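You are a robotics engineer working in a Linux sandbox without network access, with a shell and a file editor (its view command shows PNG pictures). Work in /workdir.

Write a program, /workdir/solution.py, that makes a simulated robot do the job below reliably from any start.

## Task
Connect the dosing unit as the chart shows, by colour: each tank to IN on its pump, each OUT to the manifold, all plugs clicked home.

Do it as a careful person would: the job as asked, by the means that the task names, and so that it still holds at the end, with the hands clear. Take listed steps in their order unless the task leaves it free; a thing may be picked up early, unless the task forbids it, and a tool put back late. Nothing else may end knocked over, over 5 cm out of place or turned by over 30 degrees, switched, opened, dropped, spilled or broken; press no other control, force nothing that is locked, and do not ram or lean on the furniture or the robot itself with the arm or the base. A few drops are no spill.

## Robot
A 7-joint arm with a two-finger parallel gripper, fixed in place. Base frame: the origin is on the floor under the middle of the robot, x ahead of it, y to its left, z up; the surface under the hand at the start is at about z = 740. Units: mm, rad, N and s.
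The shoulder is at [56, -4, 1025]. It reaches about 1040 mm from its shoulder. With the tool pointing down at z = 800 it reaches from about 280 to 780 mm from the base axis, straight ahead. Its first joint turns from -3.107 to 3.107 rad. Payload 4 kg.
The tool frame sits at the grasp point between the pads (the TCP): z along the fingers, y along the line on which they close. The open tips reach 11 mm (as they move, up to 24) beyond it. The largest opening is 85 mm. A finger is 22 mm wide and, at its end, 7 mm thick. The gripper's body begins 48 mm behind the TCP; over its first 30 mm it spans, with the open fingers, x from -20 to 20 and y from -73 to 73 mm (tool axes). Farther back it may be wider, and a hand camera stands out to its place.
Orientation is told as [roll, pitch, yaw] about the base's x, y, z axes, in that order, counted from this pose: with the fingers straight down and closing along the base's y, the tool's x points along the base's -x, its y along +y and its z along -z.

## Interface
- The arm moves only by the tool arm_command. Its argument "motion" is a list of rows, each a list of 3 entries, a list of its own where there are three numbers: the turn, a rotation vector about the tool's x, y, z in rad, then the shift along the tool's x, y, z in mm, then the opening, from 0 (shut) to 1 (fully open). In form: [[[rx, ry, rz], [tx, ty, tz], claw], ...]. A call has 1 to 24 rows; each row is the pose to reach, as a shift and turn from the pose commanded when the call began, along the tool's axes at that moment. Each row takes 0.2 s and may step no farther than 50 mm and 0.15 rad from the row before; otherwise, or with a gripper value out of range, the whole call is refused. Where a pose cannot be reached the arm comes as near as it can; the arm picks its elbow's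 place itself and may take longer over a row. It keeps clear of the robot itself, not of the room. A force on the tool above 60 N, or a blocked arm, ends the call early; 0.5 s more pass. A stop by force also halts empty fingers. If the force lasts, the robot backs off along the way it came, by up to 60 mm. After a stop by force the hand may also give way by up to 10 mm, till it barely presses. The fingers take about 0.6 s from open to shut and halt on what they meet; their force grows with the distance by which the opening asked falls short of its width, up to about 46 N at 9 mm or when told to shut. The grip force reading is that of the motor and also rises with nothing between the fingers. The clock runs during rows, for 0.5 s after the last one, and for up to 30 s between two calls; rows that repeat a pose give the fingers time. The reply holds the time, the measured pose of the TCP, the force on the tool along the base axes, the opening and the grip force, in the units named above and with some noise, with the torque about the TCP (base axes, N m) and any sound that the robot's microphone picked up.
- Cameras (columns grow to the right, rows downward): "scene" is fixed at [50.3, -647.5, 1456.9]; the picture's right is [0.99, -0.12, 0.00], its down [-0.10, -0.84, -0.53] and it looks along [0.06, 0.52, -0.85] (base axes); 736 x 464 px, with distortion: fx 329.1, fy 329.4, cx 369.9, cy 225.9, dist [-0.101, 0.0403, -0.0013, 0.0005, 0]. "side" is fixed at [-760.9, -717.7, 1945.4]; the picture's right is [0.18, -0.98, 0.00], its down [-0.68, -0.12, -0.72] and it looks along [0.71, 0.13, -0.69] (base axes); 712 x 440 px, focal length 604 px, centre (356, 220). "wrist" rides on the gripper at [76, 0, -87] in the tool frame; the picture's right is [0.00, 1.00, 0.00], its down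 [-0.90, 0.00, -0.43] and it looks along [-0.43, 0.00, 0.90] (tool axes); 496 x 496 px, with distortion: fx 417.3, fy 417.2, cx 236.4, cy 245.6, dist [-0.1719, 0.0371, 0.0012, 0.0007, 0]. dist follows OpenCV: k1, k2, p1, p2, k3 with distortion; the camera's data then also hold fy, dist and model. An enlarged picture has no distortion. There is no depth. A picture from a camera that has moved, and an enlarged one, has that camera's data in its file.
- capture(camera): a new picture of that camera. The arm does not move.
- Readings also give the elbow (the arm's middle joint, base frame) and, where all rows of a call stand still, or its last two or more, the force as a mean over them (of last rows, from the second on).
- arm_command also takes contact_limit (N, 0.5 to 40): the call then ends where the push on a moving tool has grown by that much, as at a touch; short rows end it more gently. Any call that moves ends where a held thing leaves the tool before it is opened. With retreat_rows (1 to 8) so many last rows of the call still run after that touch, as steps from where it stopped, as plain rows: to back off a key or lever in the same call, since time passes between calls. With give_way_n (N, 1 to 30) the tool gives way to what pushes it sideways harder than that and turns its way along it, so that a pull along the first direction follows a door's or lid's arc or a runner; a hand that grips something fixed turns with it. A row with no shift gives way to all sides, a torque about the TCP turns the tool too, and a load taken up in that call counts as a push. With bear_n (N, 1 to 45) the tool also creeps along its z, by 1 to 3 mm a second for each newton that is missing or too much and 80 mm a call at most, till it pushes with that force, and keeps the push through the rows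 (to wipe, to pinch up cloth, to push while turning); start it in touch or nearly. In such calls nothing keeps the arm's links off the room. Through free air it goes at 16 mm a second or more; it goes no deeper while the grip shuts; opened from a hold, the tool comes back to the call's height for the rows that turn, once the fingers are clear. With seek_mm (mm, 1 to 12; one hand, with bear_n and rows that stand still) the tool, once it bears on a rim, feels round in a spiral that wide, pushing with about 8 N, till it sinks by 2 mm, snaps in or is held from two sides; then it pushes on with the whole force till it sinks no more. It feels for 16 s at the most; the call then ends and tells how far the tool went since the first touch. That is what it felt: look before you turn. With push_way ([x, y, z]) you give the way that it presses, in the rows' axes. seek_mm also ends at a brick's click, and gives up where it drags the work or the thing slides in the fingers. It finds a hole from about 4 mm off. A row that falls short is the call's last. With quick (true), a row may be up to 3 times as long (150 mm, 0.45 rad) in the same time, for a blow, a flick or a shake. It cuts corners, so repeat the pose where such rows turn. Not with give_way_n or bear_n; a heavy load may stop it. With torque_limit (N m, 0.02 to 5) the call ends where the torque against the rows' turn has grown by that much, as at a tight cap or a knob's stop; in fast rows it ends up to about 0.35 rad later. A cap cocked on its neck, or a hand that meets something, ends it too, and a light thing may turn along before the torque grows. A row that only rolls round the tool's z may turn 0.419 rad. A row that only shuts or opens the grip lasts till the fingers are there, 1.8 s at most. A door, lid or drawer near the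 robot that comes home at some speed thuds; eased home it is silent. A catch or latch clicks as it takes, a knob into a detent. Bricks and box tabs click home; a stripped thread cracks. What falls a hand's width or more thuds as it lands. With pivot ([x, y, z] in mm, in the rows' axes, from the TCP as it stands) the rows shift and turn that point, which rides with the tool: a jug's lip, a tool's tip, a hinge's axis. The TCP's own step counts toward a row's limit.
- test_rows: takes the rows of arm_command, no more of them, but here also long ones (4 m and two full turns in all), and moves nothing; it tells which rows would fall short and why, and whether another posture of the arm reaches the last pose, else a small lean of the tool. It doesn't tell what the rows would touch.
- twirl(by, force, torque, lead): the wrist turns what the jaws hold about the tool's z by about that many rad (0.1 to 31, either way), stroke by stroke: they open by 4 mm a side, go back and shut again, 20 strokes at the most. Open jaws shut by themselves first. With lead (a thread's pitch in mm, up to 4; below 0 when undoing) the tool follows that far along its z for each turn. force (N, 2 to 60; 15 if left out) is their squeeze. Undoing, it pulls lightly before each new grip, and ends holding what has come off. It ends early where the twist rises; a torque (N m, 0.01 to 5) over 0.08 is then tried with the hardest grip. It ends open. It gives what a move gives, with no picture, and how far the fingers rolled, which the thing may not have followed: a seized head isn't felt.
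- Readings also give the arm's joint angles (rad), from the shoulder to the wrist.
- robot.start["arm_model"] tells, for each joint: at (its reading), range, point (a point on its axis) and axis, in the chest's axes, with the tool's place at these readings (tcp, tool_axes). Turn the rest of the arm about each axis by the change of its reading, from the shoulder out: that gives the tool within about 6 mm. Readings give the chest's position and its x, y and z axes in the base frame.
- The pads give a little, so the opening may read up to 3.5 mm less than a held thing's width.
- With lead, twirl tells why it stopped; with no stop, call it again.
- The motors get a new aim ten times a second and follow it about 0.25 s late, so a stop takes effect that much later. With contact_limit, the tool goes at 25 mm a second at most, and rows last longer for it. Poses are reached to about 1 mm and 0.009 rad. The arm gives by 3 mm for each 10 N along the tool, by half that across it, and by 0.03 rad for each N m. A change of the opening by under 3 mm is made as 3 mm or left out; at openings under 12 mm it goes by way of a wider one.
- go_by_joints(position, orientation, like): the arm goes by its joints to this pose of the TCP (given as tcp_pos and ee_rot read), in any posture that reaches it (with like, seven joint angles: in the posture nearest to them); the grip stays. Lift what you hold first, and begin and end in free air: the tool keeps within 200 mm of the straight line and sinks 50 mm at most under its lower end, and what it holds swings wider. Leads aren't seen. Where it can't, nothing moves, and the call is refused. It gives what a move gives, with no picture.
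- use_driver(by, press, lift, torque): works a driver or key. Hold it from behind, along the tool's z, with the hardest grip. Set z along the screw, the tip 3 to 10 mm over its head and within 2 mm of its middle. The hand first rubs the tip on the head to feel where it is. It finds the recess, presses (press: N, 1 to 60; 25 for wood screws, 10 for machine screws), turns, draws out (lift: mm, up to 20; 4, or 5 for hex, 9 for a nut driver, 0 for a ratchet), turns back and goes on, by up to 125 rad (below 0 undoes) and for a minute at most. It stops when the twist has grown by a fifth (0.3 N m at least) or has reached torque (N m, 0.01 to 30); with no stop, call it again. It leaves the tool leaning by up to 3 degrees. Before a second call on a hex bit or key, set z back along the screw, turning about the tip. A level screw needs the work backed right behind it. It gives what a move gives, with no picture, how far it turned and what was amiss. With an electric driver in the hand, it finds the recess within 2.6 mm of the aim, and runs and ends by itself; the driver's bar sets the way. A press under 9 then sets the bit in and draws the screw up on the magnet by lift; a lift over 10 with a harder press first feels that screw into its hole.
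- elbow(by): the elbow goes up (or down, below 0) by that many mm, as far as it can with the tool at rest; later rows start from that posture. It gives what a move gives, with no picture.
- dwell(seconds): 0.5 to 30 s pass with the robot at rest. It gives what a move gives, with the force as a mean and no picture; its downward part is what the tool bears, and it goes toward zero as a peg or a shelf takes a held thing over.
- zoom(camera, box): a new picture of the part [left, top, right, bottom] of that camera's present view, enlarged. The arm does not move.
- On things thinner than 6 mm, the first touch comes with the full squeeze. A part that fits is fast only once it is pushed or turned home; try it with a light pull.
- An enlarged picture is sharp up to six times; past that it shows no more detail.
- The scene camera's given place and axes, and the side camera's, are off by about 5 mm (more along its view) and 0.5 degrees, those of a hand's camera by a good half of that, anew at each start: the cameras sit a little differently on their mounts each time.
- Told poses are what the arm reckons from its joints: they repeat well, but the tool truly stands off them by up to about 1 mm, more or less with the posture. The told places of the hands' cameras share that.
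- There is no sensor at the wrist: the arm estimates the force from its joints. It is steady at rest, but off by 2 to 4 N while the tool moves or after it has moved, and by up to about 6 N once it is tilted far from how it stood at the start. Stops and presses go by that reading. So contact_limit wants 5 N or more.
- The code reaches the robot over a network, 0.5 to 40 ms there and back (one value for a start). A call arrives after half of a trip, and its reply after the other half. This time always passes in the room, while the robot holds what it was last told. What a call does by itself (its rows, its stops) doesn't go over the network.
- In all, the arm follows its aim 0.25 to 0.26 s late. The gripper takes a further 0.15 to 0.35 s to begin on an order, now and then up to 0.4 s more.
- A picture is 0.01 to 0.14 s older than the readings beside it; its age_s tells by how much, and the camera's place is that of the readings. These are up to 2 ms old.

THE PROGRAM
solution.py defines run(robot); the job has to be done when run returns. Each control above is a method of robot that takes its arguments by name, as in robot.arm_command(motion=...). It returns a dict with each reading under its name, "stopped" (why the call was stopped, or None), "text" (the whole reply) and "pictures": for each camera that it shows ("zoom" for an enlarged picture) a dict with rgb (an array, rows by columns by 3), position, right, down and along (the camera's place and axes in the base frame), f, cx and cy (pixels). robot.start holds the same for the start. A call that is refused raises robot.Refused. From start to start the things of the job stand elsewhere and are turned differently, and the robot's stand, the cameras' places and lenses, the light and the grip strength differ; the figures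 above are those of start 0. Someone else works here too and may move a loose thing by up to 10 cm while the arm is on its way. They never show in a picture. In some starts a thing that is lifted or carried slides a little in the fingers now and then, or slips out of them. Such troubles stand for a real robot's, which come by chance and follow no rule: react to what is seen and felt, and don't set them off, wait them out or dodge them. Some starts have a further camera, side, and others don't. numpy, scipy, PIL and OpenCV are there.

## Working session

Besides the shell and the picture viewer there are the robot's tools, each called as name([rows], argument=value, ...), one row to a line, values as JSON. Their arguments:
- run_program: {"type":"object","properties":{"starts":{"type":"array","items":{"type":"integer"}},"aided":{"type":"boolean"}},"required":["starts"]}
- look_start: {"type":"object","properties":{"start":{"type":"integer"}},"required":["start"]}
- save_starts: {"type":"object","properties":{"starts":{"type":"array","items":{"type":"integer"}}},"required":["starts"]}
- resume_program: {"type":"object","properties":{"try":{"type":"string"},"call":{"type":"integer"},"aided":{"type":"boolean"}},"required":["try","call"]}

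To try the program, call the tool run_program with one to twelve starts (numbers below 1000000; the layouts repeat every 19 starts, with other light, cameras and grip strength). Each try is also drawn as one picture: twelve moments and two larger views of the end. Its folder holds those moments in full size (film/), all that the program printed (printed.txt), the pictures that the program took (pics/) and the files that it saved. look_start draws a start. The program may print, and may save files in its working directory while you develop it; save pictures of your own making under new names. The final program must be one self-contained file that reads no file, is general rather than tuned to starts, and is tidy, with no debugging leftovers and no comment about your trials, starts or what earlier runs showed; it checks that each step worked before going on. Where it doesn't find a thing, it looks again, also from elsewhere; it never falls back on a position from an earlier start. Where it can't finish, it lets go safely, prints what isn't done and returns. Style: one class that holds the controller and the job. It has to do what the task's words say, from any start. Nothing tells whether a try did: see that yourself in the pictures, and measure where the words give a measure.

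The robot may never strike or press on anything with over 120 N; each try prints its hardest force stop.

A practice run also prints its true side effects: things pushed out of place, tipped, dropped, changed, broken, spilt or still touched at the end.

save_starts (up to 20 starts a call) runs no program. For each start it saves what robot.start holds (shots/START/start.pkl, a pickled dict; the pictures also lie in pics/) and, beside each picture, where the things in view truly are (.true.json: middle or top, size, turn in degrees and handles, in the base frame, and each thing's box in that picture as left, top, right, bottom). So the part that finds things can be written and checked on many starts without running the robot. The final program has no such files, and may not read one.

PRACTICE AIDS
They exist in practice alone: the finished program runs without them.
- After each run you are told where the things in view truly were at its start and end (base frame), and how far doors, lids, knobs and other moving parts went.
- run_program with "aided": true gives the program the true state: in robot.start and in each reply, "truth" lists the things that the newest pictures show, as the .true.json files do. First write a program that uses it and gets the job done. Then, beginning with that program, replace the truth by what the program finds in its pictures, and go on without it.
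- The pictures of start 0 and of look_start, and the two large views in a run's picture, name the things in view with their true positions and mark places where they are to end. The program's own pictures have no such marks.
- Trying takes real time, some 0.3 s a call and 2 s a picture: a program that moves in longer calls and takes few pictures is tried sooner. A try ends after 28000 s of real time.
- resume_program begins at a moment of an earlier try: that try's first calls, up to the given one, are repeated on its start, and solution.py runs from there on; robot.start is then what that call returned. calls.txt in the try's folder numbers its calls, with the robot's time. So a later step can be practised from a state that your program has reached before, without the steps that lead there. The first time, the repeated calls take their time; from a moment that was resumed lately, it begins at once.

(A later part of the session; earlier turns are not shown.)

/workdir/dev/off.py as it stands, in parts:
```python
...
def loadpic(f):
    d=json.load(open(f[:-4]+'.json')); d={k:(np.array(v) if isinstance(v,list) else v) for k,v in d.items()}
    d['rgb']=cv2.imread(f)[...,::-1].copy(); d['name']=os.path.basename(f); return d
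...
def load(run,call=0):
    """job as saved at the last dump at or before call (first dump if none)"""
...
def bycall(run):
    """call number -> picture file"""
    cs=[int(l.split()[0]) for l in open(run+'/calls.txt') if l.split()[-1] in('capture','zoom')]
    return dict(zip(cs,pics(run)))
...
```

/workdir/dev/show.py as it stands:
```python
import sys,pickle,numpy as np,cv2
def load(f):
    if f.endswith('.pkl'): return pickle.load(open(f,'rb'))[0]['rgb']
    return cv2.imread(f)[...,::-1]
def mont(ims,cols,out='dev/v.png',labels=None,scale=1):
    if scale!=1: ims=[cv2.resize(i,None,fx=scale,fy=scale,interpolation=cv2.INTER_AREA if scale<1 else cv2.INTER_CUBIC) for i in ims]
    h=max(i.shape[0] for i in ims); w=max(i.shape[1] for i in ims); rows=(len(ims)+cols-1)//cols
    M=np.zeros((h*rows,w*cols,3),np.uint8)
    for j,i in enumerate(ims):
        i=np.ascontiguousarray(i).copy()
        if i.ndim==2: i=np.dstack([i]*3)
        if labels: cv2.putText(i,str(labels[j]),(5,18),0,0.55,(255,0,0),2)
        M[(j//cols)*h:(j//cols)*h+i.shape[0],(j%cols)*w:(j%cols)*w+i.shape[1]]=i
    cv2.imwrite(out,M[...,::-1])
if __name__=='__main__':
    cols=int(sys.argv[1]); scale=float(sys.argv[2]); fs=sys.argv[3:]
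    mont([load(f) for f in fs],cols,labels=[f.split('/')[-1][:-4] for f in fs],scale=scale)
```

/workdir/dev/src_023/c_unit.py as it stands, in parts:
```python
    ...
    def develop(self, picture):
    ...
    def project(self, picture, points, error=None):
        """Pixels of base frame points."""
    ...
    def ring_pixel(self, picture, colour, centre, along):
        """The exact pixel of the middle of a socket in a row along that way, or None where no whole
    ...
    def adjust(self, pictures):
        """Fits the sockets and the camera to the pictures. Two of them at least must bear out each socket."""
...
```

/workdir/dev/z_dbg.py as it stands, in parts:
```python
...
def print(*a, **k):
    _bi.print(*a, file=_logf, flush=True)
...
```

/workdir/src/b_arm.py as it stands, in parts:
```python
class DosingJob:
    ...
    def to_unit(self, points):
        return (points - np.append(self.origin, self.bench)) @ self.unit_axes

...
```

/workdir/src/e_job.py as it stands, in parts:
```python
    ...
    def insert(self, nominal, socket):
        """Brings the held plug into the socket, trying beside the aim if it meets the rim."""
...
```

```bash
cd /workdir; cp -r src dev/src_023; cat dev/l.sh; sh dev/l.sh 023_start82 170 | tail -75
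```

```text
# usage: dev/l.sh RUN  : condensed log
grep -vE ' (2view|held|push:|gap) | grip\[|    err' /workdir/runs/$1*/log.txt | cut -c1-${2:-190}
    #242 survey 3p: b84/173 b138/115 y212/100 y300/81 g381/168 y418/95* g435/155 y525/104* b696/111 b761/144 g843/108 g923/170
#243 t583 berth y[301, 81, 8]/22°>212 s0.91 link yellow IN
    to y[-64, 95, 8]/24° s-0.23
    #281 survey 5p: y-159/148 y-49/96 b82/172 b138/115 g380/168 y418/95* g435/155 y525/104* b696/111 b761/144 g842/108 g922/170
#282 t686 berth g[381, 169, 8]/11°>435 s0.85 link green IN
    to g[288, 70, 8]/15° s-4.43
    #320 survey 5p: y-158/148 y-49/96 b80/171 b138/115 g264/80 g367/77 y418/96 y525/104 b696/111 b761/144 g843/108 g923/170
#321 t800 berth y[526, 105, 8]/-3°>418 s0.87 link yellow OUT
    to y[506, 70, 8]/-35° s-0.68
    #354 survey 4p: y-159/148 y-49/96 b81/171 b138/115 g264/79 g368/77 y519/78 y580/131 b696/111 b761/144 g843/107 g922/170
    #357 inspect g[368, 76, 8]/-10°>264 s0.89 crowd 0 crossed 0
#358 t911 connect g[368, 76, 8]/-10°>264 s0.89 green IN
    #394 survey 1p: b81/171 b138/115 g284/82S y518/79* y578/139?*
    #397 inspect g[283, 82, 8]/36°>S s0.95 crowd 0 crossed 0
#398 t976 connect g[283, 82, 8]/36°>S s0.95 green tank
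   #412 REFUSED go_by_joints it found no way there; nothing moved from [338.5, 467.7, 843.5] [1.108, 0.574, 0.213, 2.051, 1.484, -0.251, 1.841] to [313. 495. 844.] [0.92,
   #415 REFUSED go_by_joints it found no way there; nothing moved from [313.4, 495.0, 843.8] [1.307, 0.588, 0.239, 2.025, 1.347, -0.058, 1.628] to [288. 522. 843.] [1.01,
    #451 survey 5p: y-159/148 y-49/96 b80/171 b138/115 y519/78 y580/131 b696/111 b761/144 g843/108 g923/170
    #454 inspect y[519, 79, 8]/-40°>580 s0.95 crowd 0 crossed 0
#455 t1087 connect y[519, 79, 8]/-40°>580 s0.95 yellow OUT
    #494 survey 1p: y529/128S b696/110 b760/144
    #497 inspect y[529, 129, 8]/-56°>S s0.91 crowd 0 crossed 0
#498 t1158 connect y[529, 129, 8]/-56°>S s0.91 yellow manifold
    #541 survey 3p: y-159/148 y-49/96 b81/171 b138/115 b696/111 b761/144 g843/108 g923/170
    #544 inspect b[82, 172, 8]/72°>138 s0.98 crowd 0 crossed 0
#545 t1243 connect b[82, 172, 8]/72°>138 s0.98 blue IN
    #589 survey 3p: y-158/152? y-49/95 b452/101S
    #592 inspect b[453, 103, 8]/-72°>S s0.96 crowd 182 crossed 105
#593 t1322 plug_spots b[453, 103, 8]/-72°>S s0.96 link blue IN blue tank
    spots b[233, 180, 8]/45° s-1.73 b[193, 160, 8]/45° s-1.83
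   #615 arm_command heard=thud stopped=None F=[0.7, -0.1, -2.5]
    #618 survey 1p: y-125/139? y-49/96 b326/54S
    #621 inspect b[326, 56, 8]/58°>S s0.73 crowd 236 crossed 45
#622 t1378 plug_spots b[326, 56, 8]/58°>S s0.73 link blue IN blue tank
    spots b[213, 170, 8]/29° s-1.29 b[253, 190, 8]/45° s-1.31
Trying again: found no way to move a hose.
#622 t1378 put_down 
    #626 survey 1p: y-133/142? y-49/96 b326/54S
    #629 inspect b[326, 56, 8]/58°>S s0.72 crowd 232 crossed 45
#630 t1387 plug_spots b[326, 56, 8]/58°>S s0.72 link blue IN blue tank
    spots b[213, 170, 8]/29° s-1.29 b[253, 190, 8]/45° s-1.31
Trying again: found no way to move a hose.
#630 t1387 put_down 
    #634 survey 1p: y-142/145? y-49/96 b326/54S
    #637 inspect b[326, 56, 8]/58°>S s0.72 crowd 238 crossed 45
#638 t1396 plug_spots b[326, 56, 8]/58°>S s0.72 link blue IN blue tank
    spots b[213, 170, 8]/29° s-1.29 b[253, 190, 8]/45° s-1.31
Trying again: found no way to move a hose.
#638 t1396 put_down 
    #642 survey 1p: y-131/142? y-49/96 b326/54S
    #645 inspect b[326, 55, 8]/58°>S s0.73 crowd 234 crossed 45
#646 t1405 plug_spots b[326, 55, 8]/58°>S s0.73 link blue IN blue tank
    spots b[213, 170, 8]/29° s-1.29 b[253, 190, 8]/45° s-1.31
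Trying again: found no way to move a hose.
#646 t1405 put_down 
    #650 survey 1p: y-130/141? y-49/96 b326/54S
    #653 inspect b[326, 56, 8]/58°>S s0.72 crowd 225 crossed 45
#654 t1414 plug_spots b[326, 56, 8]/58°>S s0.72 link blue IN blue tank
    spots b[213, 170, 8]/29° s-1.29 b[253, 190, 8]/45° s-1.31
Trying again: found no way to move a hose.
#654 t1414 put_down 
    #658 survey 1p: y-131/141? y-49/96 b326/54S
    #661 inspect b[326, 56, 8]/58°>S s0.72 crowd 232 crossed 45
#662 t1422 plug_spots b[326, 56, 8]/58°>S s0.72 link blue IN blue tank
    spots b[213, 170, 8]/29° s-1.29 b[253, 190, 8]/45° s-1.31
Trying again: found no way to move a hose.
#662 t1422 put_down 
    #666 survey 1p: y-123/139? y-49/96 b326/54S
    #669 inspect b[326, 56, 8]/57°>S s0.72 crowd 238 crossed 45
#670 t1431 plug_spots b[326, 56, 8]/57°>S s0.72 link blue IN blue tank
    spots b[213, 170, 8]/29° s-1.29 b[253, 190, 8]/45° s-1.31
Trying again: found no way to move a hose.
#670 t1431 put_down 
Not clicked home: yellow tank, yellow IN, blue tank, blue OUT, blue manifold, green OUT, green manifold.
END t1436 cpu 158 filled 5 home 5
```

```bash
cd /workdir && python3 dev/m.py 023_start82 2 541 626; cp dev/v.png dev/v2.png; sed -n '/^#545/,/^#622/p' runs/023_start82/log.txt | cut -c1-200; sed -n '546,620p' runs/023_start82/calls.txt | awk '{printf "%s:%s:%s ", $1,$2,substr($4,1,3)}'; echo; sh dev/l.sh 023_start79 170 | head -150
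```

```text
#545 t1243 connect b[82, 172, 8]/72°>138 s0.98 blue IN
    #551 2view b[82, 172, 10]/72°>138 s0.85 moved [-0.1  0.3  1.6] pitch 1
    #556 grip[95, 176, 28] w16 lean32 dz -2.5 width 16.0
    #564 held d(along,top,side)=1.5 2.1 0.7 pitch 7.6 yaw -0.2 w=16.0
    #573 push: 9.6 F7 | 6.3 F6 | 4.3 F14 | 3.0 F19 | 2.4 F26 | -1.4 F24 snap | -1.4 F0
    #577 gap blue IN -0.1
    #589 survey 3p: y-158/152? y-49/95 b452/101S
    #592 inspect b[453, 103, 8]/-72°>S s0.96 crowd 182 crossed 105
#593 t1322 plug_spots b[453, 103, 8]/-72°>S s0.96 link blue IN blue tank
    spots b[233, 180, 8]/45° s-1.73 b[193, 160, 8]/45° s-1.83
    #603 grip[464, 99, 27] w16 lean20 dz -0.5 width 15.7
   #615 arm_command heard=thud stopped=None F=[0.7, -0.1, -2.5]
    #618 survey 1p: y-125/139? y-49/96 b326/54S
    #621 inspect b[326, 56, 8]/58°>S s0.73 crowd 236 crossed 45
#622 t1378 plug_spots b[326, 56, 8]/58°>S s0.73 link blue IN blue tank
546:1246.6:go_ 547:1257.4:go_ 548:1259.6:go_ 549:1261.1:go_ 550:1262.2:dwe 551:1262.2:cap 552:1263.0:arm 553:1265.1:arm 554:1267.8:arm 555:1268.5:arm 556:1269.9:arm 557:1270.6:arm 558:1272.5:go_ 559:1274.3:go_ 560:1275.9:go_ 561:1277.4:go_ 562:1278.3:go_ 563:1279.3:dwe 564:1279.4:zoo 565:1280.8:arm 566:1282.0:arm 567:1284.1:arm 568:1286.8:arm 569:1289.6:arm 570:1292.3:arm 571:1295.0:arm 572:1297.8:arm 573:1299.1:arm 574:1300.3:arm 575:1301.6:arm 576:1302.6:dwe 577:1302.7:zoo 578:1303.4:arm 579:1305.7:go_ 580:1308.7:go_ 581:1310.9:go_ 582:1312.4:arm 583:1312.5:cap 584:1314.0:go_ 585:1314.8:arm 586:1314.8:cap 587:1317.7:go_ 588:1318.4:arm 589:1318.5:cap 590:1321.3:go_ 591:1322.0:arm 592:1322.1:cap 593:1324.5:arm 594:1326.0:go_ 595:1331.3:go_ 596:1336.5:go_ 597:1338.9:go_ 598:1339.9:go_ 599:1340.6:arm 600:1342.7:arm 601:1345.6:arm 602:1346.3:arm 603:1347.6:arm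 604:1348.4:arm 605:1351.6:arm 606:1353.5:go_ 607:1355.0:go_ 608:1356.8:go_ 609:1358.9:go_ 610:1362.5:dwe 611:1363.8:go_ 612:1366.0:arm 613:1367.1:arm 614:1368.4:arm 615:1369.6:arm 616:1373.5:go_ 617:1375.0:arm 618:1375.1:cap 619:1377.7:go_ 620:1378.5:arm 
#10 t10 calibrate 
   #35 REFUSED go_by_joints it found no way there; nothing moved from [524.1, -147.0, 1100.2] [-1.279, 0.223, -1.47, 2.002, -1.911, -0.857, -1.564] to [ 402. -359. 1138.]
    #47 survey 3p: b110/215 b199/205 y234/105* g287/130 y323/101* g371/132 y422/56 y500/103 g554/138 g638/107 b747/95 b835/116
#48 t68 berth g[371, 132, 8]/0°>287 s0.84 link green OUT
    to g[812, 95, 8]/-24° s-8.17
    #81 survey 3p: b110/214 b199/206 y234/105 y323/101 y422/56 y500/103 g554/138 g639/107 b747/98* g791/86 b833/121* g935/170
#82 t160 berth y[324, 102, 8]/2°>234 s0.93 link yellow IN
    to y[-60, 95, 8]/24° s-0.23
    #126 survey 7p: y-148/141 y-49/94 b110/214 b199/205 y422/56 y500/102 g554/137 g639/107 b747/98* g791/86 b834/122* g936/170
#127 t284 berth b[111, 214, 8]/6°>199 s0.95 link blue IN
    to b[126, 95, 8]/24° s-0.38
    #165 survey 5p: y-148/140 y-49/94 b116/132 b138/122 y422/56 y500/102 g554/137 g639/105 b747/98* g791/86 b833/122* g935/170
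#166 t381 berth b[116, 133, 8]/33°>138 s0.96 link blue IN
    to b[126, 95, 8]/24° s-0.38
    #203 survey 5p: y-148/140 y-49/94 b57/124 b146/94 y422/56 y500/102 g554/137 g639/106 b747/98* g791/86 b833/122* g935/170
#204 t486 berth g[555, 138, 8]/21°>639 s0.84 link green IN
    to g[312, 90, 8]/15° s-1.60
    #242 survey 5p: y-148/140 y-49/94 b57/124 b146/94 g253/100 g373/92 y422/56 y500/102 b747/98* g791/86 b834/122* g936/170
#243 t596 berth g[936, 171, 8]/-43°>791 s0.75 link green OUT
    to g[812, 95, 8]/-24° s-6.49
    #273 survey 3p: y-148/140 y-49/94 b57/123 b146/94 g253/100 g373/93 y422/56 y498/103 g725/81 b746/99* g815/96 b834/120*
#274 t678 berth g[815, 96, 8]/5°>725 s0.74 link green OUT
    to g[812, 75, 8]/-24° s-7.31
    #304 survey 3p: y-148/140 y-49/94 b57/124 b146/94 g253/100 g373/93 y422/56 y499/103 g734/61 b745/99* g818/74 b842/116*
#305 t772 berth g[819, 75, 8]/3°>734 s0.72 link green OUT
    to g[822, 95, 8]/-24° s-8.34
    #335 survey 3p: y-148/141 y-49/94 b56/123 b146/94 g253/100 g373/92 y422/56 y499/103 b745/101* g788/84 b841/124* g938/163
#336 t869 berth b[841, 124, 8]/-13°>745 s0.84 link blue OUT
    to b[716, 85, 8]/-24° s-4.36
    #369 survey 4p: y-148/141 y-49/94 b57/124 b146/94 g253/100 g373/92 y422/56 y500/103 b684/79 b764/112 g786/82* g849/102*
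#370 t968 berth y[500, 103, 8]/-32°>422 s0.92 link yellow OUT
    to y[520, 80, 8]/-24° s-0.06
    #404 survey 4p: y-148/141 y-50/94 b56/123 b146/94 g253/100 g373/93 y502/74 y576/114 b684/79 b764/112 g787/82* g850/102*
    #407 inspect g[374, 93, 8]/-5°>253 s0.92 crowd 0 crossed 0
#408 t1076 connect g[374, 93, 8]/-5°>253 s0.92 green IN
    #443 survey 1p: b56/123 b145/94 g271/98S y501/74* y573/121?*
    #446 inspect g[271, 99, 8]/43°>S s0.94 crowd 0 crossed 0
#447 t1138 connect g[271, 99, 8]/43°>S s0.94 green tank
    #491 survey 4p: y-148/141 y-49/95 b57/124 b147/95 y502/75 y576/115 b684/80 b764/111 g786/83* g849/102*
    #494 inspect y[502, 76, 8]/-37°>576 s0.98 crowd 0 crossed 0
#495 t1221 connect y[502, 76, 8]/-37°>576 s0.98 yellow OUT
    #534 survey 1p: y540/104S
    #537 inspect y[539, 106, 8]/-58°>S s0.97 crowd 0 crossed 0
#538 t1294 connect y[539, 106, 8]/-58°>S s0.97 yellow manifold
    #591 survey 3p: y-148/140 y-50/94 b56/124 b145/94 b684/79 b764/112 g786/82* g849/102*
    #594 inspect b[146, 94, 8]/20°>56 s0.99 crowd 0 crossed 0
#595 t1414 connect b[146, 94, 8]/20°>56 s0.99 blue IN
    #631 survey 1p: y-128/139? y-49/94 b211/115S
    #634 inspect b[211, 116, 8]/49°>S s0.97 crowd 250 crossed 0
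#635 t1474 plug_spots b[211, 116, 8]/49°>S s0.97 link blue IN blue tank
    spots b[187, 150, 8]/29° s-0.70 b[167, 130, 8]/29° s-0.84
    #655 survey 1p: y-137/141? y-49/94 b164/182S
    #658 inspect b[164, 184, 8]/76°>S s0.97 crowd 0 crossed 0
#659 t1541 connect b[164, 184, 8]/76°>S s0.97 blue tank
Trying again: a plug is no longer where it was seen.
#666 t1561 put_down 
    #673 survey 1p: y-121/136? y-49/94 b164/183S
    #676 inspect b[164, 184, 8]/76°>S s0.97 crowd 0 crossed 0
#677 t1580 connect b[164, 184, 8]/76°>S s0.97 blue tank
Trying again: a plug is no longer where it was seen.
#684 t1597 put_down 
    #691 survey 1p: y-121/136? y-49/94 b164/183S
    #694 inspect b[164, 184, 8]/76°>S s0.97 crowd 0 crossed 0
#695 t1615 plug_spots b[164, 184, 8]/76°>S s0.97 link blue IN blue tank
    spots b[197, 160, 8]/45° s-0.69 b[177, 140, 8]/29° s-0.75
    #713 survey 1p: y-127/138? y-49/94 b188/167S
    #716 inspect b[188, 169, 8]/68°>S s0.97 crowd 0 crossed 0
#717 t1678 connect b[188, 169, 8]/68°>S s0.97 blue tank
Trying again: a plug is no longer where it was seen.
#724 t1696 put_down 
    #732 survey 1p: y-123/138? y-49/94 b188/167S
    #735 inspect b[188, 169, 8]/68°>S s0.97 crowd 0 crossed 0
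#736 t1718 connect b[188, 169, 8]/68°>S s0.97 blue tank
Trying again: a plug is no longer where it was seen.
#743 t1736 put_down 
    #751 survey 1p: y-123/137? y-49/94 b188/167S
    #754 inspect b[188, 169, 8]/68°>S s0.97 crowd 0 crossed 0
#755 t1758 plug_spots b[188, 169, 8]/68°>S s0.97 link blue IN blue tank
    spots b[187, 150, 8]/29° s-0.58 b[207, 170, 8]/59° s-0.78
    #773 survey 1p: y-127/138? y-49/94 b170/164S
    #776 inspect b[171, 165, 8]/69°>S s0.98 crowd 0 crossed 0
#777 t1821 connect b[171, 165, 8]/69°>S s0.98 blue tank
   #791 REFUSED go_by_joints it found no way there; nothing moved from [484.5, 315.1, 842.8] [0.939, 0.569, 0.414, 2.121, 1.213, -0.225, 1.862] to [498. 330. 842.] [0.63,
    #862 survey 3p: y-148/140 y-49/94 b684/79 b764/112 g787/82* g850/101*
    #865 inspect b[685, 79, 8]/-17°>764 s0.99 crowd 0 crossed 0
#866 t1979 connect b[685, 79, 8]/-17°>764 s0.99 blue OUT
    #903 survey 1p: b593/107S g787/82 g850/101
    #906 inspect b[593, 108, 8]/-42°>S s0.98 crowd 364 crossed 0
#907 t2041 plug_spots b[593, 108, 8]/-42°>S s0.98 link blue OUT blue manifold
    spots b[634, 130, 8]/-45° s-0.81 b[634, 120, 8]/-15° s-0.96
    #925 survey 1p: b626/122S
    #928 inspect b[626, 123, 8]/-51°>S s0.98 crowd 0 crossed 0
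#929 t2093 connect b[626, 123, 8]/-51°>S s0.98 blue manifold
#962 t2144 press_home blue manifold 3.30
    #994 survey 3p: y-147/142 y-49/95 g786/83 g849/102
    #997 inspect y[-49, 95, 8]/25°>-147 s0.97 crowd 0 crossed 0
#998 t2213 connect y[-49, 95, 8]/25°>-147 s0.97 yellow IN
    #1032 survey 1p: y76/121S
    #1035 inspect y[76, 122, 8]/52°>S s0.98 crowd 0 crossed 0
#1036 t2276 connect y[76, 122, 8]/52°>S s0.98 yellow tank
Trying again: the plug would not go into yellow tank.
#1115 t2405 put_down 
    #1136 survey 1p: y116/50S
    #1139 inspect y[117, 52, 8]/23°>S s0.98 crowd 108 crossed 105
#1140 t2432 plug_spots y[117, 52, 8]/23°>S s0.98 link yellow IN yellow tank
    spots y[82, 140, 8]/29° s-1.00 y[112, 160, 8]/29° s-1.03
    #1158 survey 1p: y69/152S
    #1161 inspect y[69, 152, 8]/55°>S s0.98 crowd 0 crossed 0
#1162 t2474 connect y[69, 152, 8]/55°>S s0.98 yellow tank
Trying again: the plug would not go into yellow tank.
#1240 t2594 put_down 
    #1261 survey 1p: y170/38S
    #1264 inspect y[170, 39, 8]/0°>S s1.00 crowd 92 crossed 135
#1265 t2621 plug_spots y[170, 39, 8]/0°>S s1.00 link yellow IN yellow tank
    spots y[122, 170, 8]/29° s-1.14 y[92, 150, 8]/29° s-1.17
   #1283 go_by_joints heard=thud stopped=None F=[0.8, -0.2, -1.1]
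    #1285 survey 1p: y171/29S
    #1288 inspect y[171, 32, 8]/37°>S s0.82 crowd 218 crossed 155
#1289 t2660 plug_spots y[171, 32, 8]/37°>S s0.82 link yellow IN yellow tank
    spots y[122, 170, 8]/29° s-1.18 y[92, 150, 8]/29° s-1.20
    #1307 survey 1p: y105/94S
    #1310 inspect y[106, 106, 8]/139°>S s0.97 crowd 72 crossed 0
#1311 t2699 plug_spots y[106, 106, 8]/139°>S s0.97 link yellow IN yellow tank
    spots y[92, 150, 8]/29° s-0.72 y[122, 170, 8]/29° s-0.77
    #1330 survey 1p: y124/60S
    #1333 inspect y[124, 71, 8]/113°>S s0.91 crowd 0 crossed 0
#1334 t2747 plug_spots y[124, 71, 8]/113°>S s0.91 link yellow IN yellow tank
    spots y[92, 150, 8]/29° s-0.92 y[122, 170, 8]/29° s-0.94
Trying again: the fingers shut to 18.4 mm instead of 16 mm.
#1342 t2764 put_down 
    #1348 survey 1p: y120/48S
    #1351 inspect y[122, 60, 8]/107°>S s0.86 crowd 0 crossed 0
#1352 t2777 plug_spots y[122, 60, 8]/107°>S s0.86 link yellow IN yellow tank
    spots y[92, 150, 8]/29° s-0.97 y[122, 170, 8]/29° s-0.99
Trying again: found no way to move a hose.
#1352 t2777 put_down 
    #1356 survey 1p: y120/48S
    #1359 inspect y[121, 59, 8]/106°>S s0.86 crowd 0 crossed 0
#1360 t2786 plug_spots y[121, 59, 8]/106°>S s0.86 link yellow IN yellow tank
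    spots y[92, 150, 8]/29° s-0.97 y[122, 170, 8]/29° s-1.00
Trying again: found no way to move a hose.
#1360 t2786 put_down 
    #1364 survey 1p: y120/48S
    #1367 inspect y[122, 59, 8]/107°>S s0.87 crowd 0 crossed 0
#1368 t2794 plug_spots y[122, 59, 8]/107°>S s0.87 link yellow IN yellow tank
    spots y[92, 150, 8]/29° s-0.97 y[122, 170, 8]/29° s-1.00
Trying again: found no way to move a hose.
#1368 t2794 put_down 
    #1372 survey 1p: y120/48S
    #1375 inspect y[121, 59, 8]/107°>S s0.87 crowd 0 crossed 0
```

View /workdir/dev/v2.png

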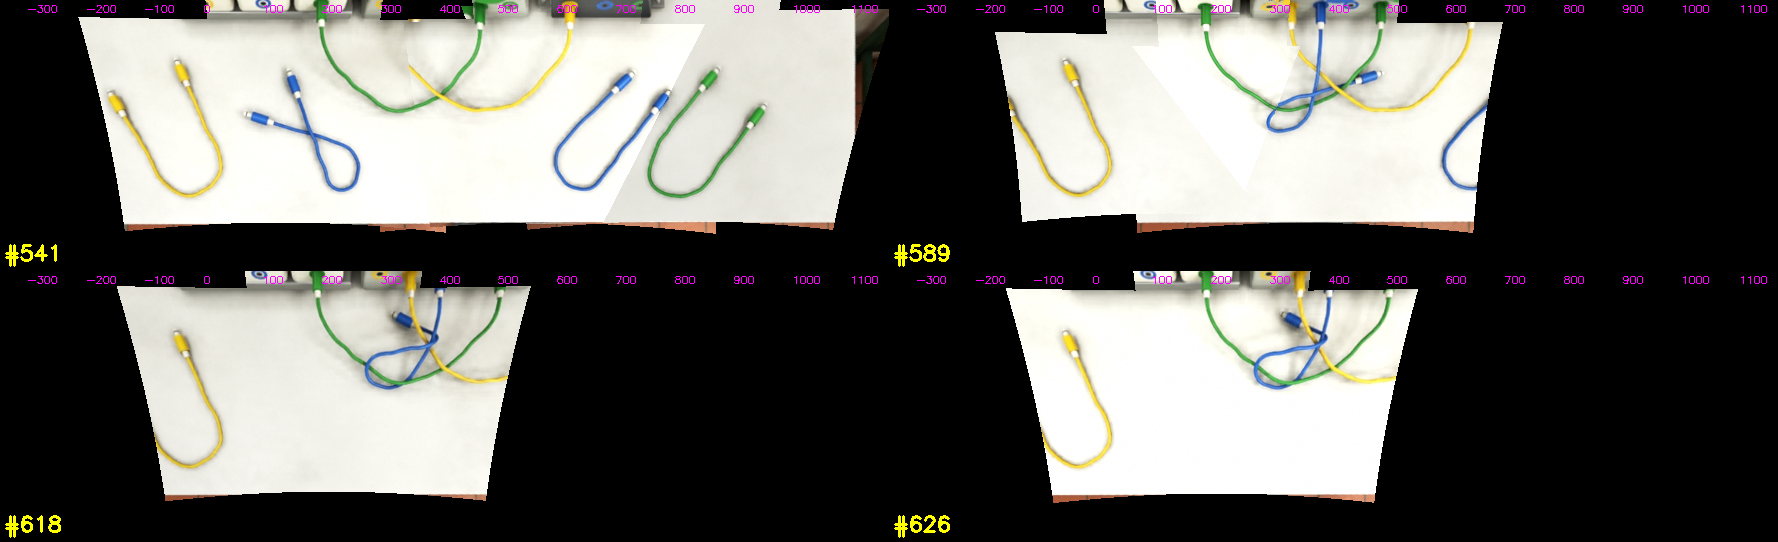

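```bash
cd /workdir && sed -n '/^#1036/,/^#1115/p;/^#1162/,/^#1240/p' runs/023_start79/log.txt | cut -c1-170; sed -n '/^#659/,/^#666/p;/^#717/,/^#724/p;/^#929/,/#994/p' runs/023_start79/log.txt | cut -c1-170; grep " err" runs/023_start79/log.txt; for r in runs/023*; do stat -c '%y' $r/log.txt | cut -c12-19; done | tr '\n' ' '; python3 - <<'P'
import sys; sys.path.insert(0,'/workdir/dev')
from off import *
job,_=load('/workdir/runs/023_start79',1036)
for s in job.sockets: print(s, s.place, job.to_unit(s.place))
P
```

```text
#1036 t2276 connect y[76, 122, 8]/52°>S s0.98 yellow tank
    #1042 2view y[74, 124, 7]/53°>S s0.67 moved [-1.8  1.9 -1.4] pitch 1
    #1047 grip[86, 133, 27] w16 lean32 dz 0.5 width 15.6
    #1056 held d(along,top,side)=0.8 1.0 2.6 pitch 1.8 yaw 0.1 w=15.6
    #1062 push: 13.9 F10 | 13.9 F10 | 13.8 F14 | 13.9 F-1
    #1066 held d(along,top,side)=0.9 0.5 2.6 pitch 1.8 yaw -0.2 w=15.6
    #1072 push: 13.9 F10 | 13.8 F9 | 13.8 F13 | 13.7 F-0
    #1076 held d(along,top,side)=0.4 1.1 2.8 pitch 1.4 yaw 0.1 w=15.6
    #1082 push: 14.2 F12 | 14.1 F9 | 14.2 F15 | 14.2 F-1
    #1086 held d(along,top,side)=0.6 0.8 2.5 pitch 2.1 yaw -0.1 w=15.6
    #1092 push: 14.3 F9 | 14.3 F9 | 14.3 F14 | 14.1 F-1
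    #1096 held d(along,top,side)=0.8 0.9 2.6 pitch 1.6 yaw 0.4 w=15.6
    #1102 push: 13.8 F10 | 13.7 F8 | 13.8 F13 | 13.8 F-1
    #1106 held d(along,top,side)=2.4 0.7 2.3 pitch 2.5 yaw -0.1 w=15.6
    #1112 push: 12.5 F8 | 12.4 F9 | 12.4 F15 | 12.4 F1
Trying again: the plug would not go into yellow tank.
#1115 t2405 put_down 
#1162 t2474 connect y[69, 152, 8]/55°>S s0.98 yellow tank
    #1168 2view y[67, 154, 7]/54°>S s0.66 moved [-1.5  2.1 -1.3] pitch 0
    #1173 grip[79, 163, 27] w16 lean32 dz 0.2 width 15.6
    #1181 held d(along,top,side)=-0.4 1.1 2.7 pitch 1.1 yaw 0.1 w=15.6
    #1187 push: 15.8 F12 | 15.8 F11 | 15.8 F14 | 15.6 F1
    #1191 held d(along,top,side)=1.4 0.6 2.6 pitch 1.4 yaw 0.1 w=15.6
    #1197 push: 14.0 F10 | 13.9 F9 | 13.9 F14 | 13.8 F-1
    #1201 held d(along,top,side)=1.1 0.8 3.0 pitch 1.5 yaw -0.4 w=15.6
    #1207 push: 14.2 F12 | 14.2 F10 | 14.1 F17 | 13.8 F0
    #1211 held d(along,top,side)=0.5 1.1 2.9 pitch 1.1 yaw -0.2 w=15.6
    #1217 push: 14.8 F12 | 14.8 F10 | 14.7 F14 | 14.7 F-1
    #1221 held d(along,top,side)=2.3 0.4 2.6 pitch 1.7 yaw -0.4 w=15.6
    #1227 push: 12.9 F8 | 13.0 F9 | 12.9 F13 | 12.9 F-1
    #1231 held d(along,top,side)=2.2 0.8 2.9 pitch 2.0 yaw -0.1 w=15.6
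    #1237 push: 13.0 F9 | 12.9 F10 | 13.0 F14 | 12.8 F-0
Trying again: the plug would not go into yellow tank.
#1240 t2594 put_down 
#659 t1541 connect b[164, 184, 8]/76°>S s0.97 blue tank
    #665 2view b[164, 188, 8]/75°>S s0.33 moved [-0.6  4.2 -0. ] pitch -2
Trying again: a plug is no longer where it was seen.
#666 t1561 put_down 
#717 t1678 connect b[188, 169, 8]/68°>S s0.97 blue tank
    #723 2view b[188, 172, 8]/70°>S s0.46 moved [-0.9  3.4  0.3] pitch -1
Trying again: a plug is no longer where it was seen.
#724 t1696 put_down 
#929 t2093 connect b[626, 123, 8]/-51°>S s0.98 blue manifold
    #932 2view b[627, 123, 8]/-52°>S s0.75 moved [ 0.5  0.5 -0.1] pitch 6
    #937 grip[616, 132, 27] w16 lean32 dz 0.3 width 16.0
    #945 held d(along,top,side)=-1.0 1.4 2.7 pitch 0.4 yaw 1.0 w=16.0
    #952 push: 11.1 F10 | 10.0 F10 | 9.1 F14 | 5.9 F14 snap | 5.7 F0
    #956 gap blue manifold 3.3
    #961 gap blue manifold 3.3
#962 t2144 press_home blue manifold 3.30
    #978 push: 5.3 F-5 | 5.0 F11 | 4.4 F16 | 4.2 F21 | 4.0 F25 | 3.6 F30 | 3.5 F36 | 3.3 F41 | 3.2 F45 | 3.2 F1
    #985 gap blue manifold 2.3
    #994 survey 3p: y-147/142 y-49/95 g786/83 g849/102
    err [ 3.3 -4.6  0.6 -2.5 -5.  -3.2] bench 740.2 dist 615 facing -0
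10:39:22 10:57:26 10:39:00 10:33:33 10:27:00 10:29:15 10:50:36 10:38:51 yellow tank [615.12 452.85 784.63] [-0.   -0.48 44.46]
yellow IN [614.57 171.15 785.  ] [281.7    0.    44.83]
yellow OUT [614.49 123.6  785.07] [329.25   0.08  44.9 ]
yellow manifold [ 614.4  -159.56  785.49] [612.41   0.09  45.32]
blue tank [614.59 360.65 784.95] [92.2   0.03 44.78]
blue IN [614.55  76.12 785.03] [376.73  -0.    44.86]
blue OUT [614.6   28.57 785.06] [424.28  -0.06  44.89]
blue manifold [ 614.44 -215.13  785.62] [667.98   0.04  45.45]
green tank [614.01 269.19 785.35] [183.67   0.59  45.18]
green IN [614.6  -18.95 785.11] [471.81  -0.07  44.94]
green OUT [614.49 -66.28 785.22] [519.13   0.03  45.05]
green manifold [ 614.71 -270.75  785.51] [723.61  -0.25  45.34]
```

```bash
cd /workdir && cat > dev/t16.py <<'P'
# calibration quality of logged runs: length of row (true 715), camera error, held side offsets, views per socket
import sys; sys.path.insert(0,'/workdir/dev')
from off import *
for pre in sys.argv[1:]:
  for run in sorted(glob.glob('/workdir/runs/'+pre+'*')):
    try: job,_=load(run,0)
    except Exception as e: continue
    if not job.sockets: continue
    L=open(run+'/log.txt').read(); n=int(sorted(glob.glob(run+'/job*.pkl'))[0][-8:-4]); bc=bycall(run)
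    ps=[job.develop(loadpic(bc[c])) for c in bc if c<=n]
    cnt=[''.join('x' if job.ring_pixel(p,s.colour,s.place,job.unit_axes[:,0]) is not None else '.' for s in sorted(job.sockets,key=lambda s:job.to_unit(s.place)[0])) for p in ps]
    side=[float(x) for x in re.findall(r'side\)=\S+ \S+ (\S+)',L)]
    print(run[-11:],'len %.1f'%(2*job.middle),'wall %.1f'%(job.origin@job.inward[:2]),job.camera_error*[1,1,1,1e3,1e3,1e3],'side %.1f'%np.median(side or [0]),*[c for c in cnt if 'x' in c] if len(sys.argv)==2 else [sum(c.count('x') for c in cnt)])
P
python3 dev/t16.py 023; python3 dev/t16.py 016 019
```

```text
023_start78 len 715.3 wall 660.4 [ 2.21 -1.25  0.63 -1.84 -1.34  6.51] side 0.4 .xxxxxxxxx.. .....xxxxxxx xxxx........ xxx......... xxxxx....... ..xxxxxxx... ..xxxxxxxxx. .....xxxxxx. .........xxx
023_start79 len 723.6 wall 614.5 [ 3.29 -4.63  0.56 -2.53 -4.95 -3.19] side 2.6 ......xxxxxx ..xxxxxxxx.. xxxxxx...... xx.......... xxxxx....... ..xxxxxxx... ..xxxxxxx.x. .....xxxxxx. .........xxx
023_start80 len 715.0 wall 659.0 [ 0.06  0.56 -0.96  2.39  6.17  7.85] side 0.5 ........xxxx ...xxxxxxxx. xxxxxxxx.... xxx......... xxxxx....... ..xxxxxxx... ..xxxxxxxxx. .....xxxxxxx .........xxx
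023_start81 len 715.6 wall 660.7 [-2.41  0.53 -2.19 -0.5   4.36 -2.3 ] side 0.5 ...........x ......xxxxxx ..xxxxxxxxx. xxxxx....... xxx......... xxxxx....... ..xxxxxxx... ..xxxxxx.xx. .....xxxxxxx .........xxx
023_start82 len 716.6 wall 660.9 [ 0.41 -0.22 -0.49  1.33 -5.94  2.71] side 0.8 ....xxxxxxxx xxxxxxxxx... xxx......... xxxxx....... ..xxxxxxx... ..xxxxxxx.x. .....xxxxxx. .........xxx
023_start83 len 715.6 wall 660.5 [-0.11 -2.66  1.42 -2.08 -0.85 -5.32] side 0.7 ..xxxxxxxxxx .......xxxxx xxxxxx...... xxx......... xxxxx....... ..xxxxxxx... ..xxxxxxxxx. .....xxxxxx. .........xxx
023_start84 len 721.2 wall 564.0 [ 1.5  -3.61  3.95  2.67 -4.18  5.09] side -1.3 xxxxxxxx.... xxx......... ...xxxxxxxxx .........xxx .....xxxxx.. ...xxxxxxxx. ..xxxxxxx... xxxxx....... xxx.........
023_start85 len 714.5 wall 559.4 [ 2.49  0.25 -4.71  6.61  3.55  2.66] side 0.7 xxxxx....... ..xxxxxxx... x........... .....xxxxxxx .........xxx ...xxxxxxxx. ........xxxx .....xxxxxxx ..xxxxxxx... ..xxxxxxx... xxxxx....... xxx.........
016_start64 len 714.7 wall 659.7 [ 0.95 -1.82  4.94 -1.33  3.3  -1.56] side 0.1 49
016_start65 len 714.1 wall 558.7 [ 2.24  2.22 -3.87  2.35 -2.89 -2.44] side 0.8 46
016_start66 len 716.1 wall 560.3 [-1.88  1.78  4.58  1.33  0.66 -4.36] side -0.3 51
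016_start67 len 714.2 wall 659.6 [-0.31 -0.69 -1.26 -3.52 -3.93  1.17] side 0.2 54
016_start68 len 715.5 wall 560.1 [ 1.59 -0.66  2.05 -1.6  -4.7  -3.8 ] side 0.9 72
016_start69 len 715.8 wall 610.3 [ 0.75 -0.3  -1.52 -8.2  -3.72  1.11] side 0.0 52
016_start70 len 715.0 wall 610.3 [2.87 0.47 4.14 0.44 2.47 4.68] side -0.1 51
016_start71 len 715.0 wall 609.9 [ 1.28  1.3  -4.12 -0.64  0.25 -2.15] side 0.0 57
019_start64 len 715.5 wall 659.9 [ 0.6  -1.78  4.95 -1.17  3.44 -1.12] side -0.2 49
019_start65 len 714.0 wall 558.8 [ 1.92  2.4  -3.83  2.56 -2.66 -2.02] side 1.0 45
019_start72 len 713.9 wall 609.8 [ 0.73  1.06 -0.46  1.14 -3.51 -2.21] side 0.6 54
019_start73 len 624.3 wall 659.2 [0.05 1.8  0.55 1.66 3.74 1.19] side 0.5 45
019_start74 len 714.5 wall 559.7 [ 0.47 -0.91 -3.47  2.45  0.23 -4.32] side 0.0 62
019_start75 len 715.1 wall 660.0 [-0.46  0.59  4.52 -7.11 -3.72 -2.11] side 0.0 54
019_start76 len 714.3 wall 659.1 [ 0.11 -1.06  0.98 -7.35 -6.78  0.47] side 1.2 53
019_start77 len 715.1 wall 559.9 [-2.31 -0.04 -2.64  2.47 -3.99  3.92] side 0.5 59
```

```bash
cd /workdir && cat dev/t13.py; cat > dev/t17.py <<'P'
import sys; sys.path.insert(0,'/workdir/dev')
from off import *
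for pre in sys.argv[1:]:
    run=glob.glob('/workdir/runs/'+pre+'*')[0]; job,_=load(run,0)
    n=int(sorted(glob.glob(run+'/job*.pkl'))[0][-8:-4]); bc=bycall(run)
    ps=[job.develop(loadpic(bc[c])) for c in bc if c<=n]
    def rep():
        print('len %.1f'%(2*job.middle),job.camera_error*[1,1,1,1e3,1e3,1e3])
    rep()
    for p in ps:
        o=[]
        for s in sorted(job.sockets,key=lambda s:job.to_unit(s.place)[0]):
            px=job.ring_pixel(p,s.colour,s.place,job.unit_axes[:,0])
            o.append('   .     ' if px is None else '%4.1f,%4.1f'%tuple(px-job.project(p,s.place)))
        print(p['name'][:4],'%.2f'%p.get('age_s',0),*o)
    for i in range(3): job.adjust(ps); rep()
P
python3 dev/t17.py 023_start79 023_start84
```

```text
# offline: socket search + calibration on logged pictures
import sys,time; sys.path.insert(0,'/workdir/dev')
from off import *
for pre in sys.argv[1:]:
  for run in sorted(glob.glob('/workdir/runs/'+pre+'*')):
    job,_=load(run,0); bc=bycall(run); old=job.sockets; ref,_=load(run,0)
    n=int(sorted(glob.glob(run+'/job_*'))[0][-8:-4]); cal=int(re.search(r'#(\d+) t\d+ calibrate',open(run+'/log.txt').read())[1])
    job.bench=740.; job.camera_error=np.zeros(6); job.random=np.random.default_rng(0)
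    ps=[job.develop(loadpic(bc[c])) for c in bc if c<=n]; ns=sum(c<cal for c in bc); it=iter(ps)
    def la(*a):
        try: return next(it)
        except StopIteration: raise S.Trouble('x')
    job.look_at=la; t=time.time()
    try:
        got=job.find_sockets(); job.adjust(ps)
        cnt=[sum(job.ring_pixel(p,s.colour,s.place,job.unit_axes[:,0]) is not None for p in ps) for s in job.sockets]
        print(run[-2:],'search',len(got),'was',ns,'min views',min(cnt),'diff %.1f'%max(np.linalg.norm(a.place-b.place) for a,b in zip(old,job.sockets)),'%.0fs'%(time.time()-t),end=' | ')
    except S.Trouble as e: print(run[-2:],'FAIL',e,end=' | ')
len 723.6 [ 3.29 -4.63  0.56 -2.53 -4.95 -3.19]
003_ 0.05    .         .         .         .         .         .       0.4,-0.5  0.6,-0.5  0.7,-0.4  1.0,-0.4  1.3,-0.4  1.5,-0.4
007_ 0.06    .         .       0.5,-0.6  0.7,-0.5  0.9,-0.7  1.1,-0.7  1.3,-0.7  1.5,-0.7  1.6,-0.6  1.8,-0.6    .         .     
010_ 0.04  0.3,-1.6  0.8,-1.1  1.0,-0.9  1.2,-1.2  1.4,-1.1  1.6,-1.1    .         .         .         .         .         .     
014_ 0.06  0.4,-1.1 -0.1,-1.7    .         .         .         .         .         .         .         .         .         .     
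017_ 0.04  0.0, 0.3  0.2, 0.4 -0.1, 0.3 -1.5,-0.1 -2.2,-0.2    .         .         .         .         .         .         .     
021_ 0.03    .         .       1.3, 0.6  1.8, 0.7  1.8, 0.8  1.7, 0.7  1.6, 0.5  1.2, 0.4  1.1, 0.1    .         .         .     
030_ 0.04    .         .      -10.0, 4.0 -7.0, 3.3 -5.6, 2.9 -4.8, 2.7 -4.1, 2.4 -3.6, 2.1 -3.1, 2.0    .      -2.4, 1.5    .     
036_ 0.05    .         .         .         .         .      -2.5, 1.8 -2.3, 1.8 -2.1, 1.8 -2.1, 1.9 -2.0, 1.6 -1.9, 1.6    .     
039_ 0.05    .         .         .         .         .         .         .         .         .      -1.7, 1.1 -1.5, 0.9 -1.5, 0.9
len 719.3 [ 2.06 -5.42 -0.16 -0.77 -4.31 -2.03]
len 715.5 [ 1.19 -5.39 -0.69  0.65 -3.48 -1.7 ]
len 715.5 [ 1.19 -5.38 -0.69  0.66 -3.5  -1.7 ]
len 721.2 [ 1.5  -3.61  3.95  2.67 -4.18  5.09]
003_ 0.03 -0.7,-0.4 -0.6,-0.5 -0.3,-0.3 -0.1,-0.1  0.3,-0.2  0.6, 0.0  0.5,-0.0  0.7,-0.2    .         .         .         .     
007_ 0.04 -0.0,-0.3  0.2,-0.2  0.7, 0.1    .         .         .         .         .         .         .         .         .     
010_ 0.04    .         .         .      -1.6,-0.0 -1.5, 0.0 -1.3,-0.1 -1.4,-0.2 -1.3,-0.2 -1.2,-0.3 -0.9,-0.2 -0.8,-0.3 -0.6,-0.4
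014_ 0.05    .         .         .         .         .         .         .         .         .       0.2,-1.7  0.1,-1.5  0.0,-1.3
019_ 0.03    .         .         .         .         .       0.6,-0.7  0.5,-0.7  0.3,-0.6  0.1,-0.6 -0.1,-0.4    .         .     
028_ 0.04    .         .         .      -6.4, 2.3 -5.4, 2.2 -4.6, 2.0 -5.0, 2.5 -4.4, 2.4 -4.1, 2.4 -2.9, 2.3 -2.7, 2.0    .     
034_ 0.03    .         .       1.9, 1.3  2.4, 1.6  2.4, 1.5  2.4, 1.6  2.5, 1.8  2.6, 1.9  2.5, 1.9    .         .         .     
039_ 0.03  0.8, 0.7  0.7, 0.9  0.6, 0.9  0.4, 0.9  0.3, 0.9    .         .         .         .         .         .         .     
042_ 0.05  0.2, 0.7 -0.1, 0.7 -0.7, 0.5    .         .         .         .         .         .         .         .         .     
len 718.3 [ 1.82 -4.08  3.43  5.14 -3.99  5.62]
len 714.9 [ 2.42 -4.72  2.63  5.71 -4.2   5.35]
len 714.9 [ 2.42 -4.72  2.63  5.71 -4.2   5.35]
```

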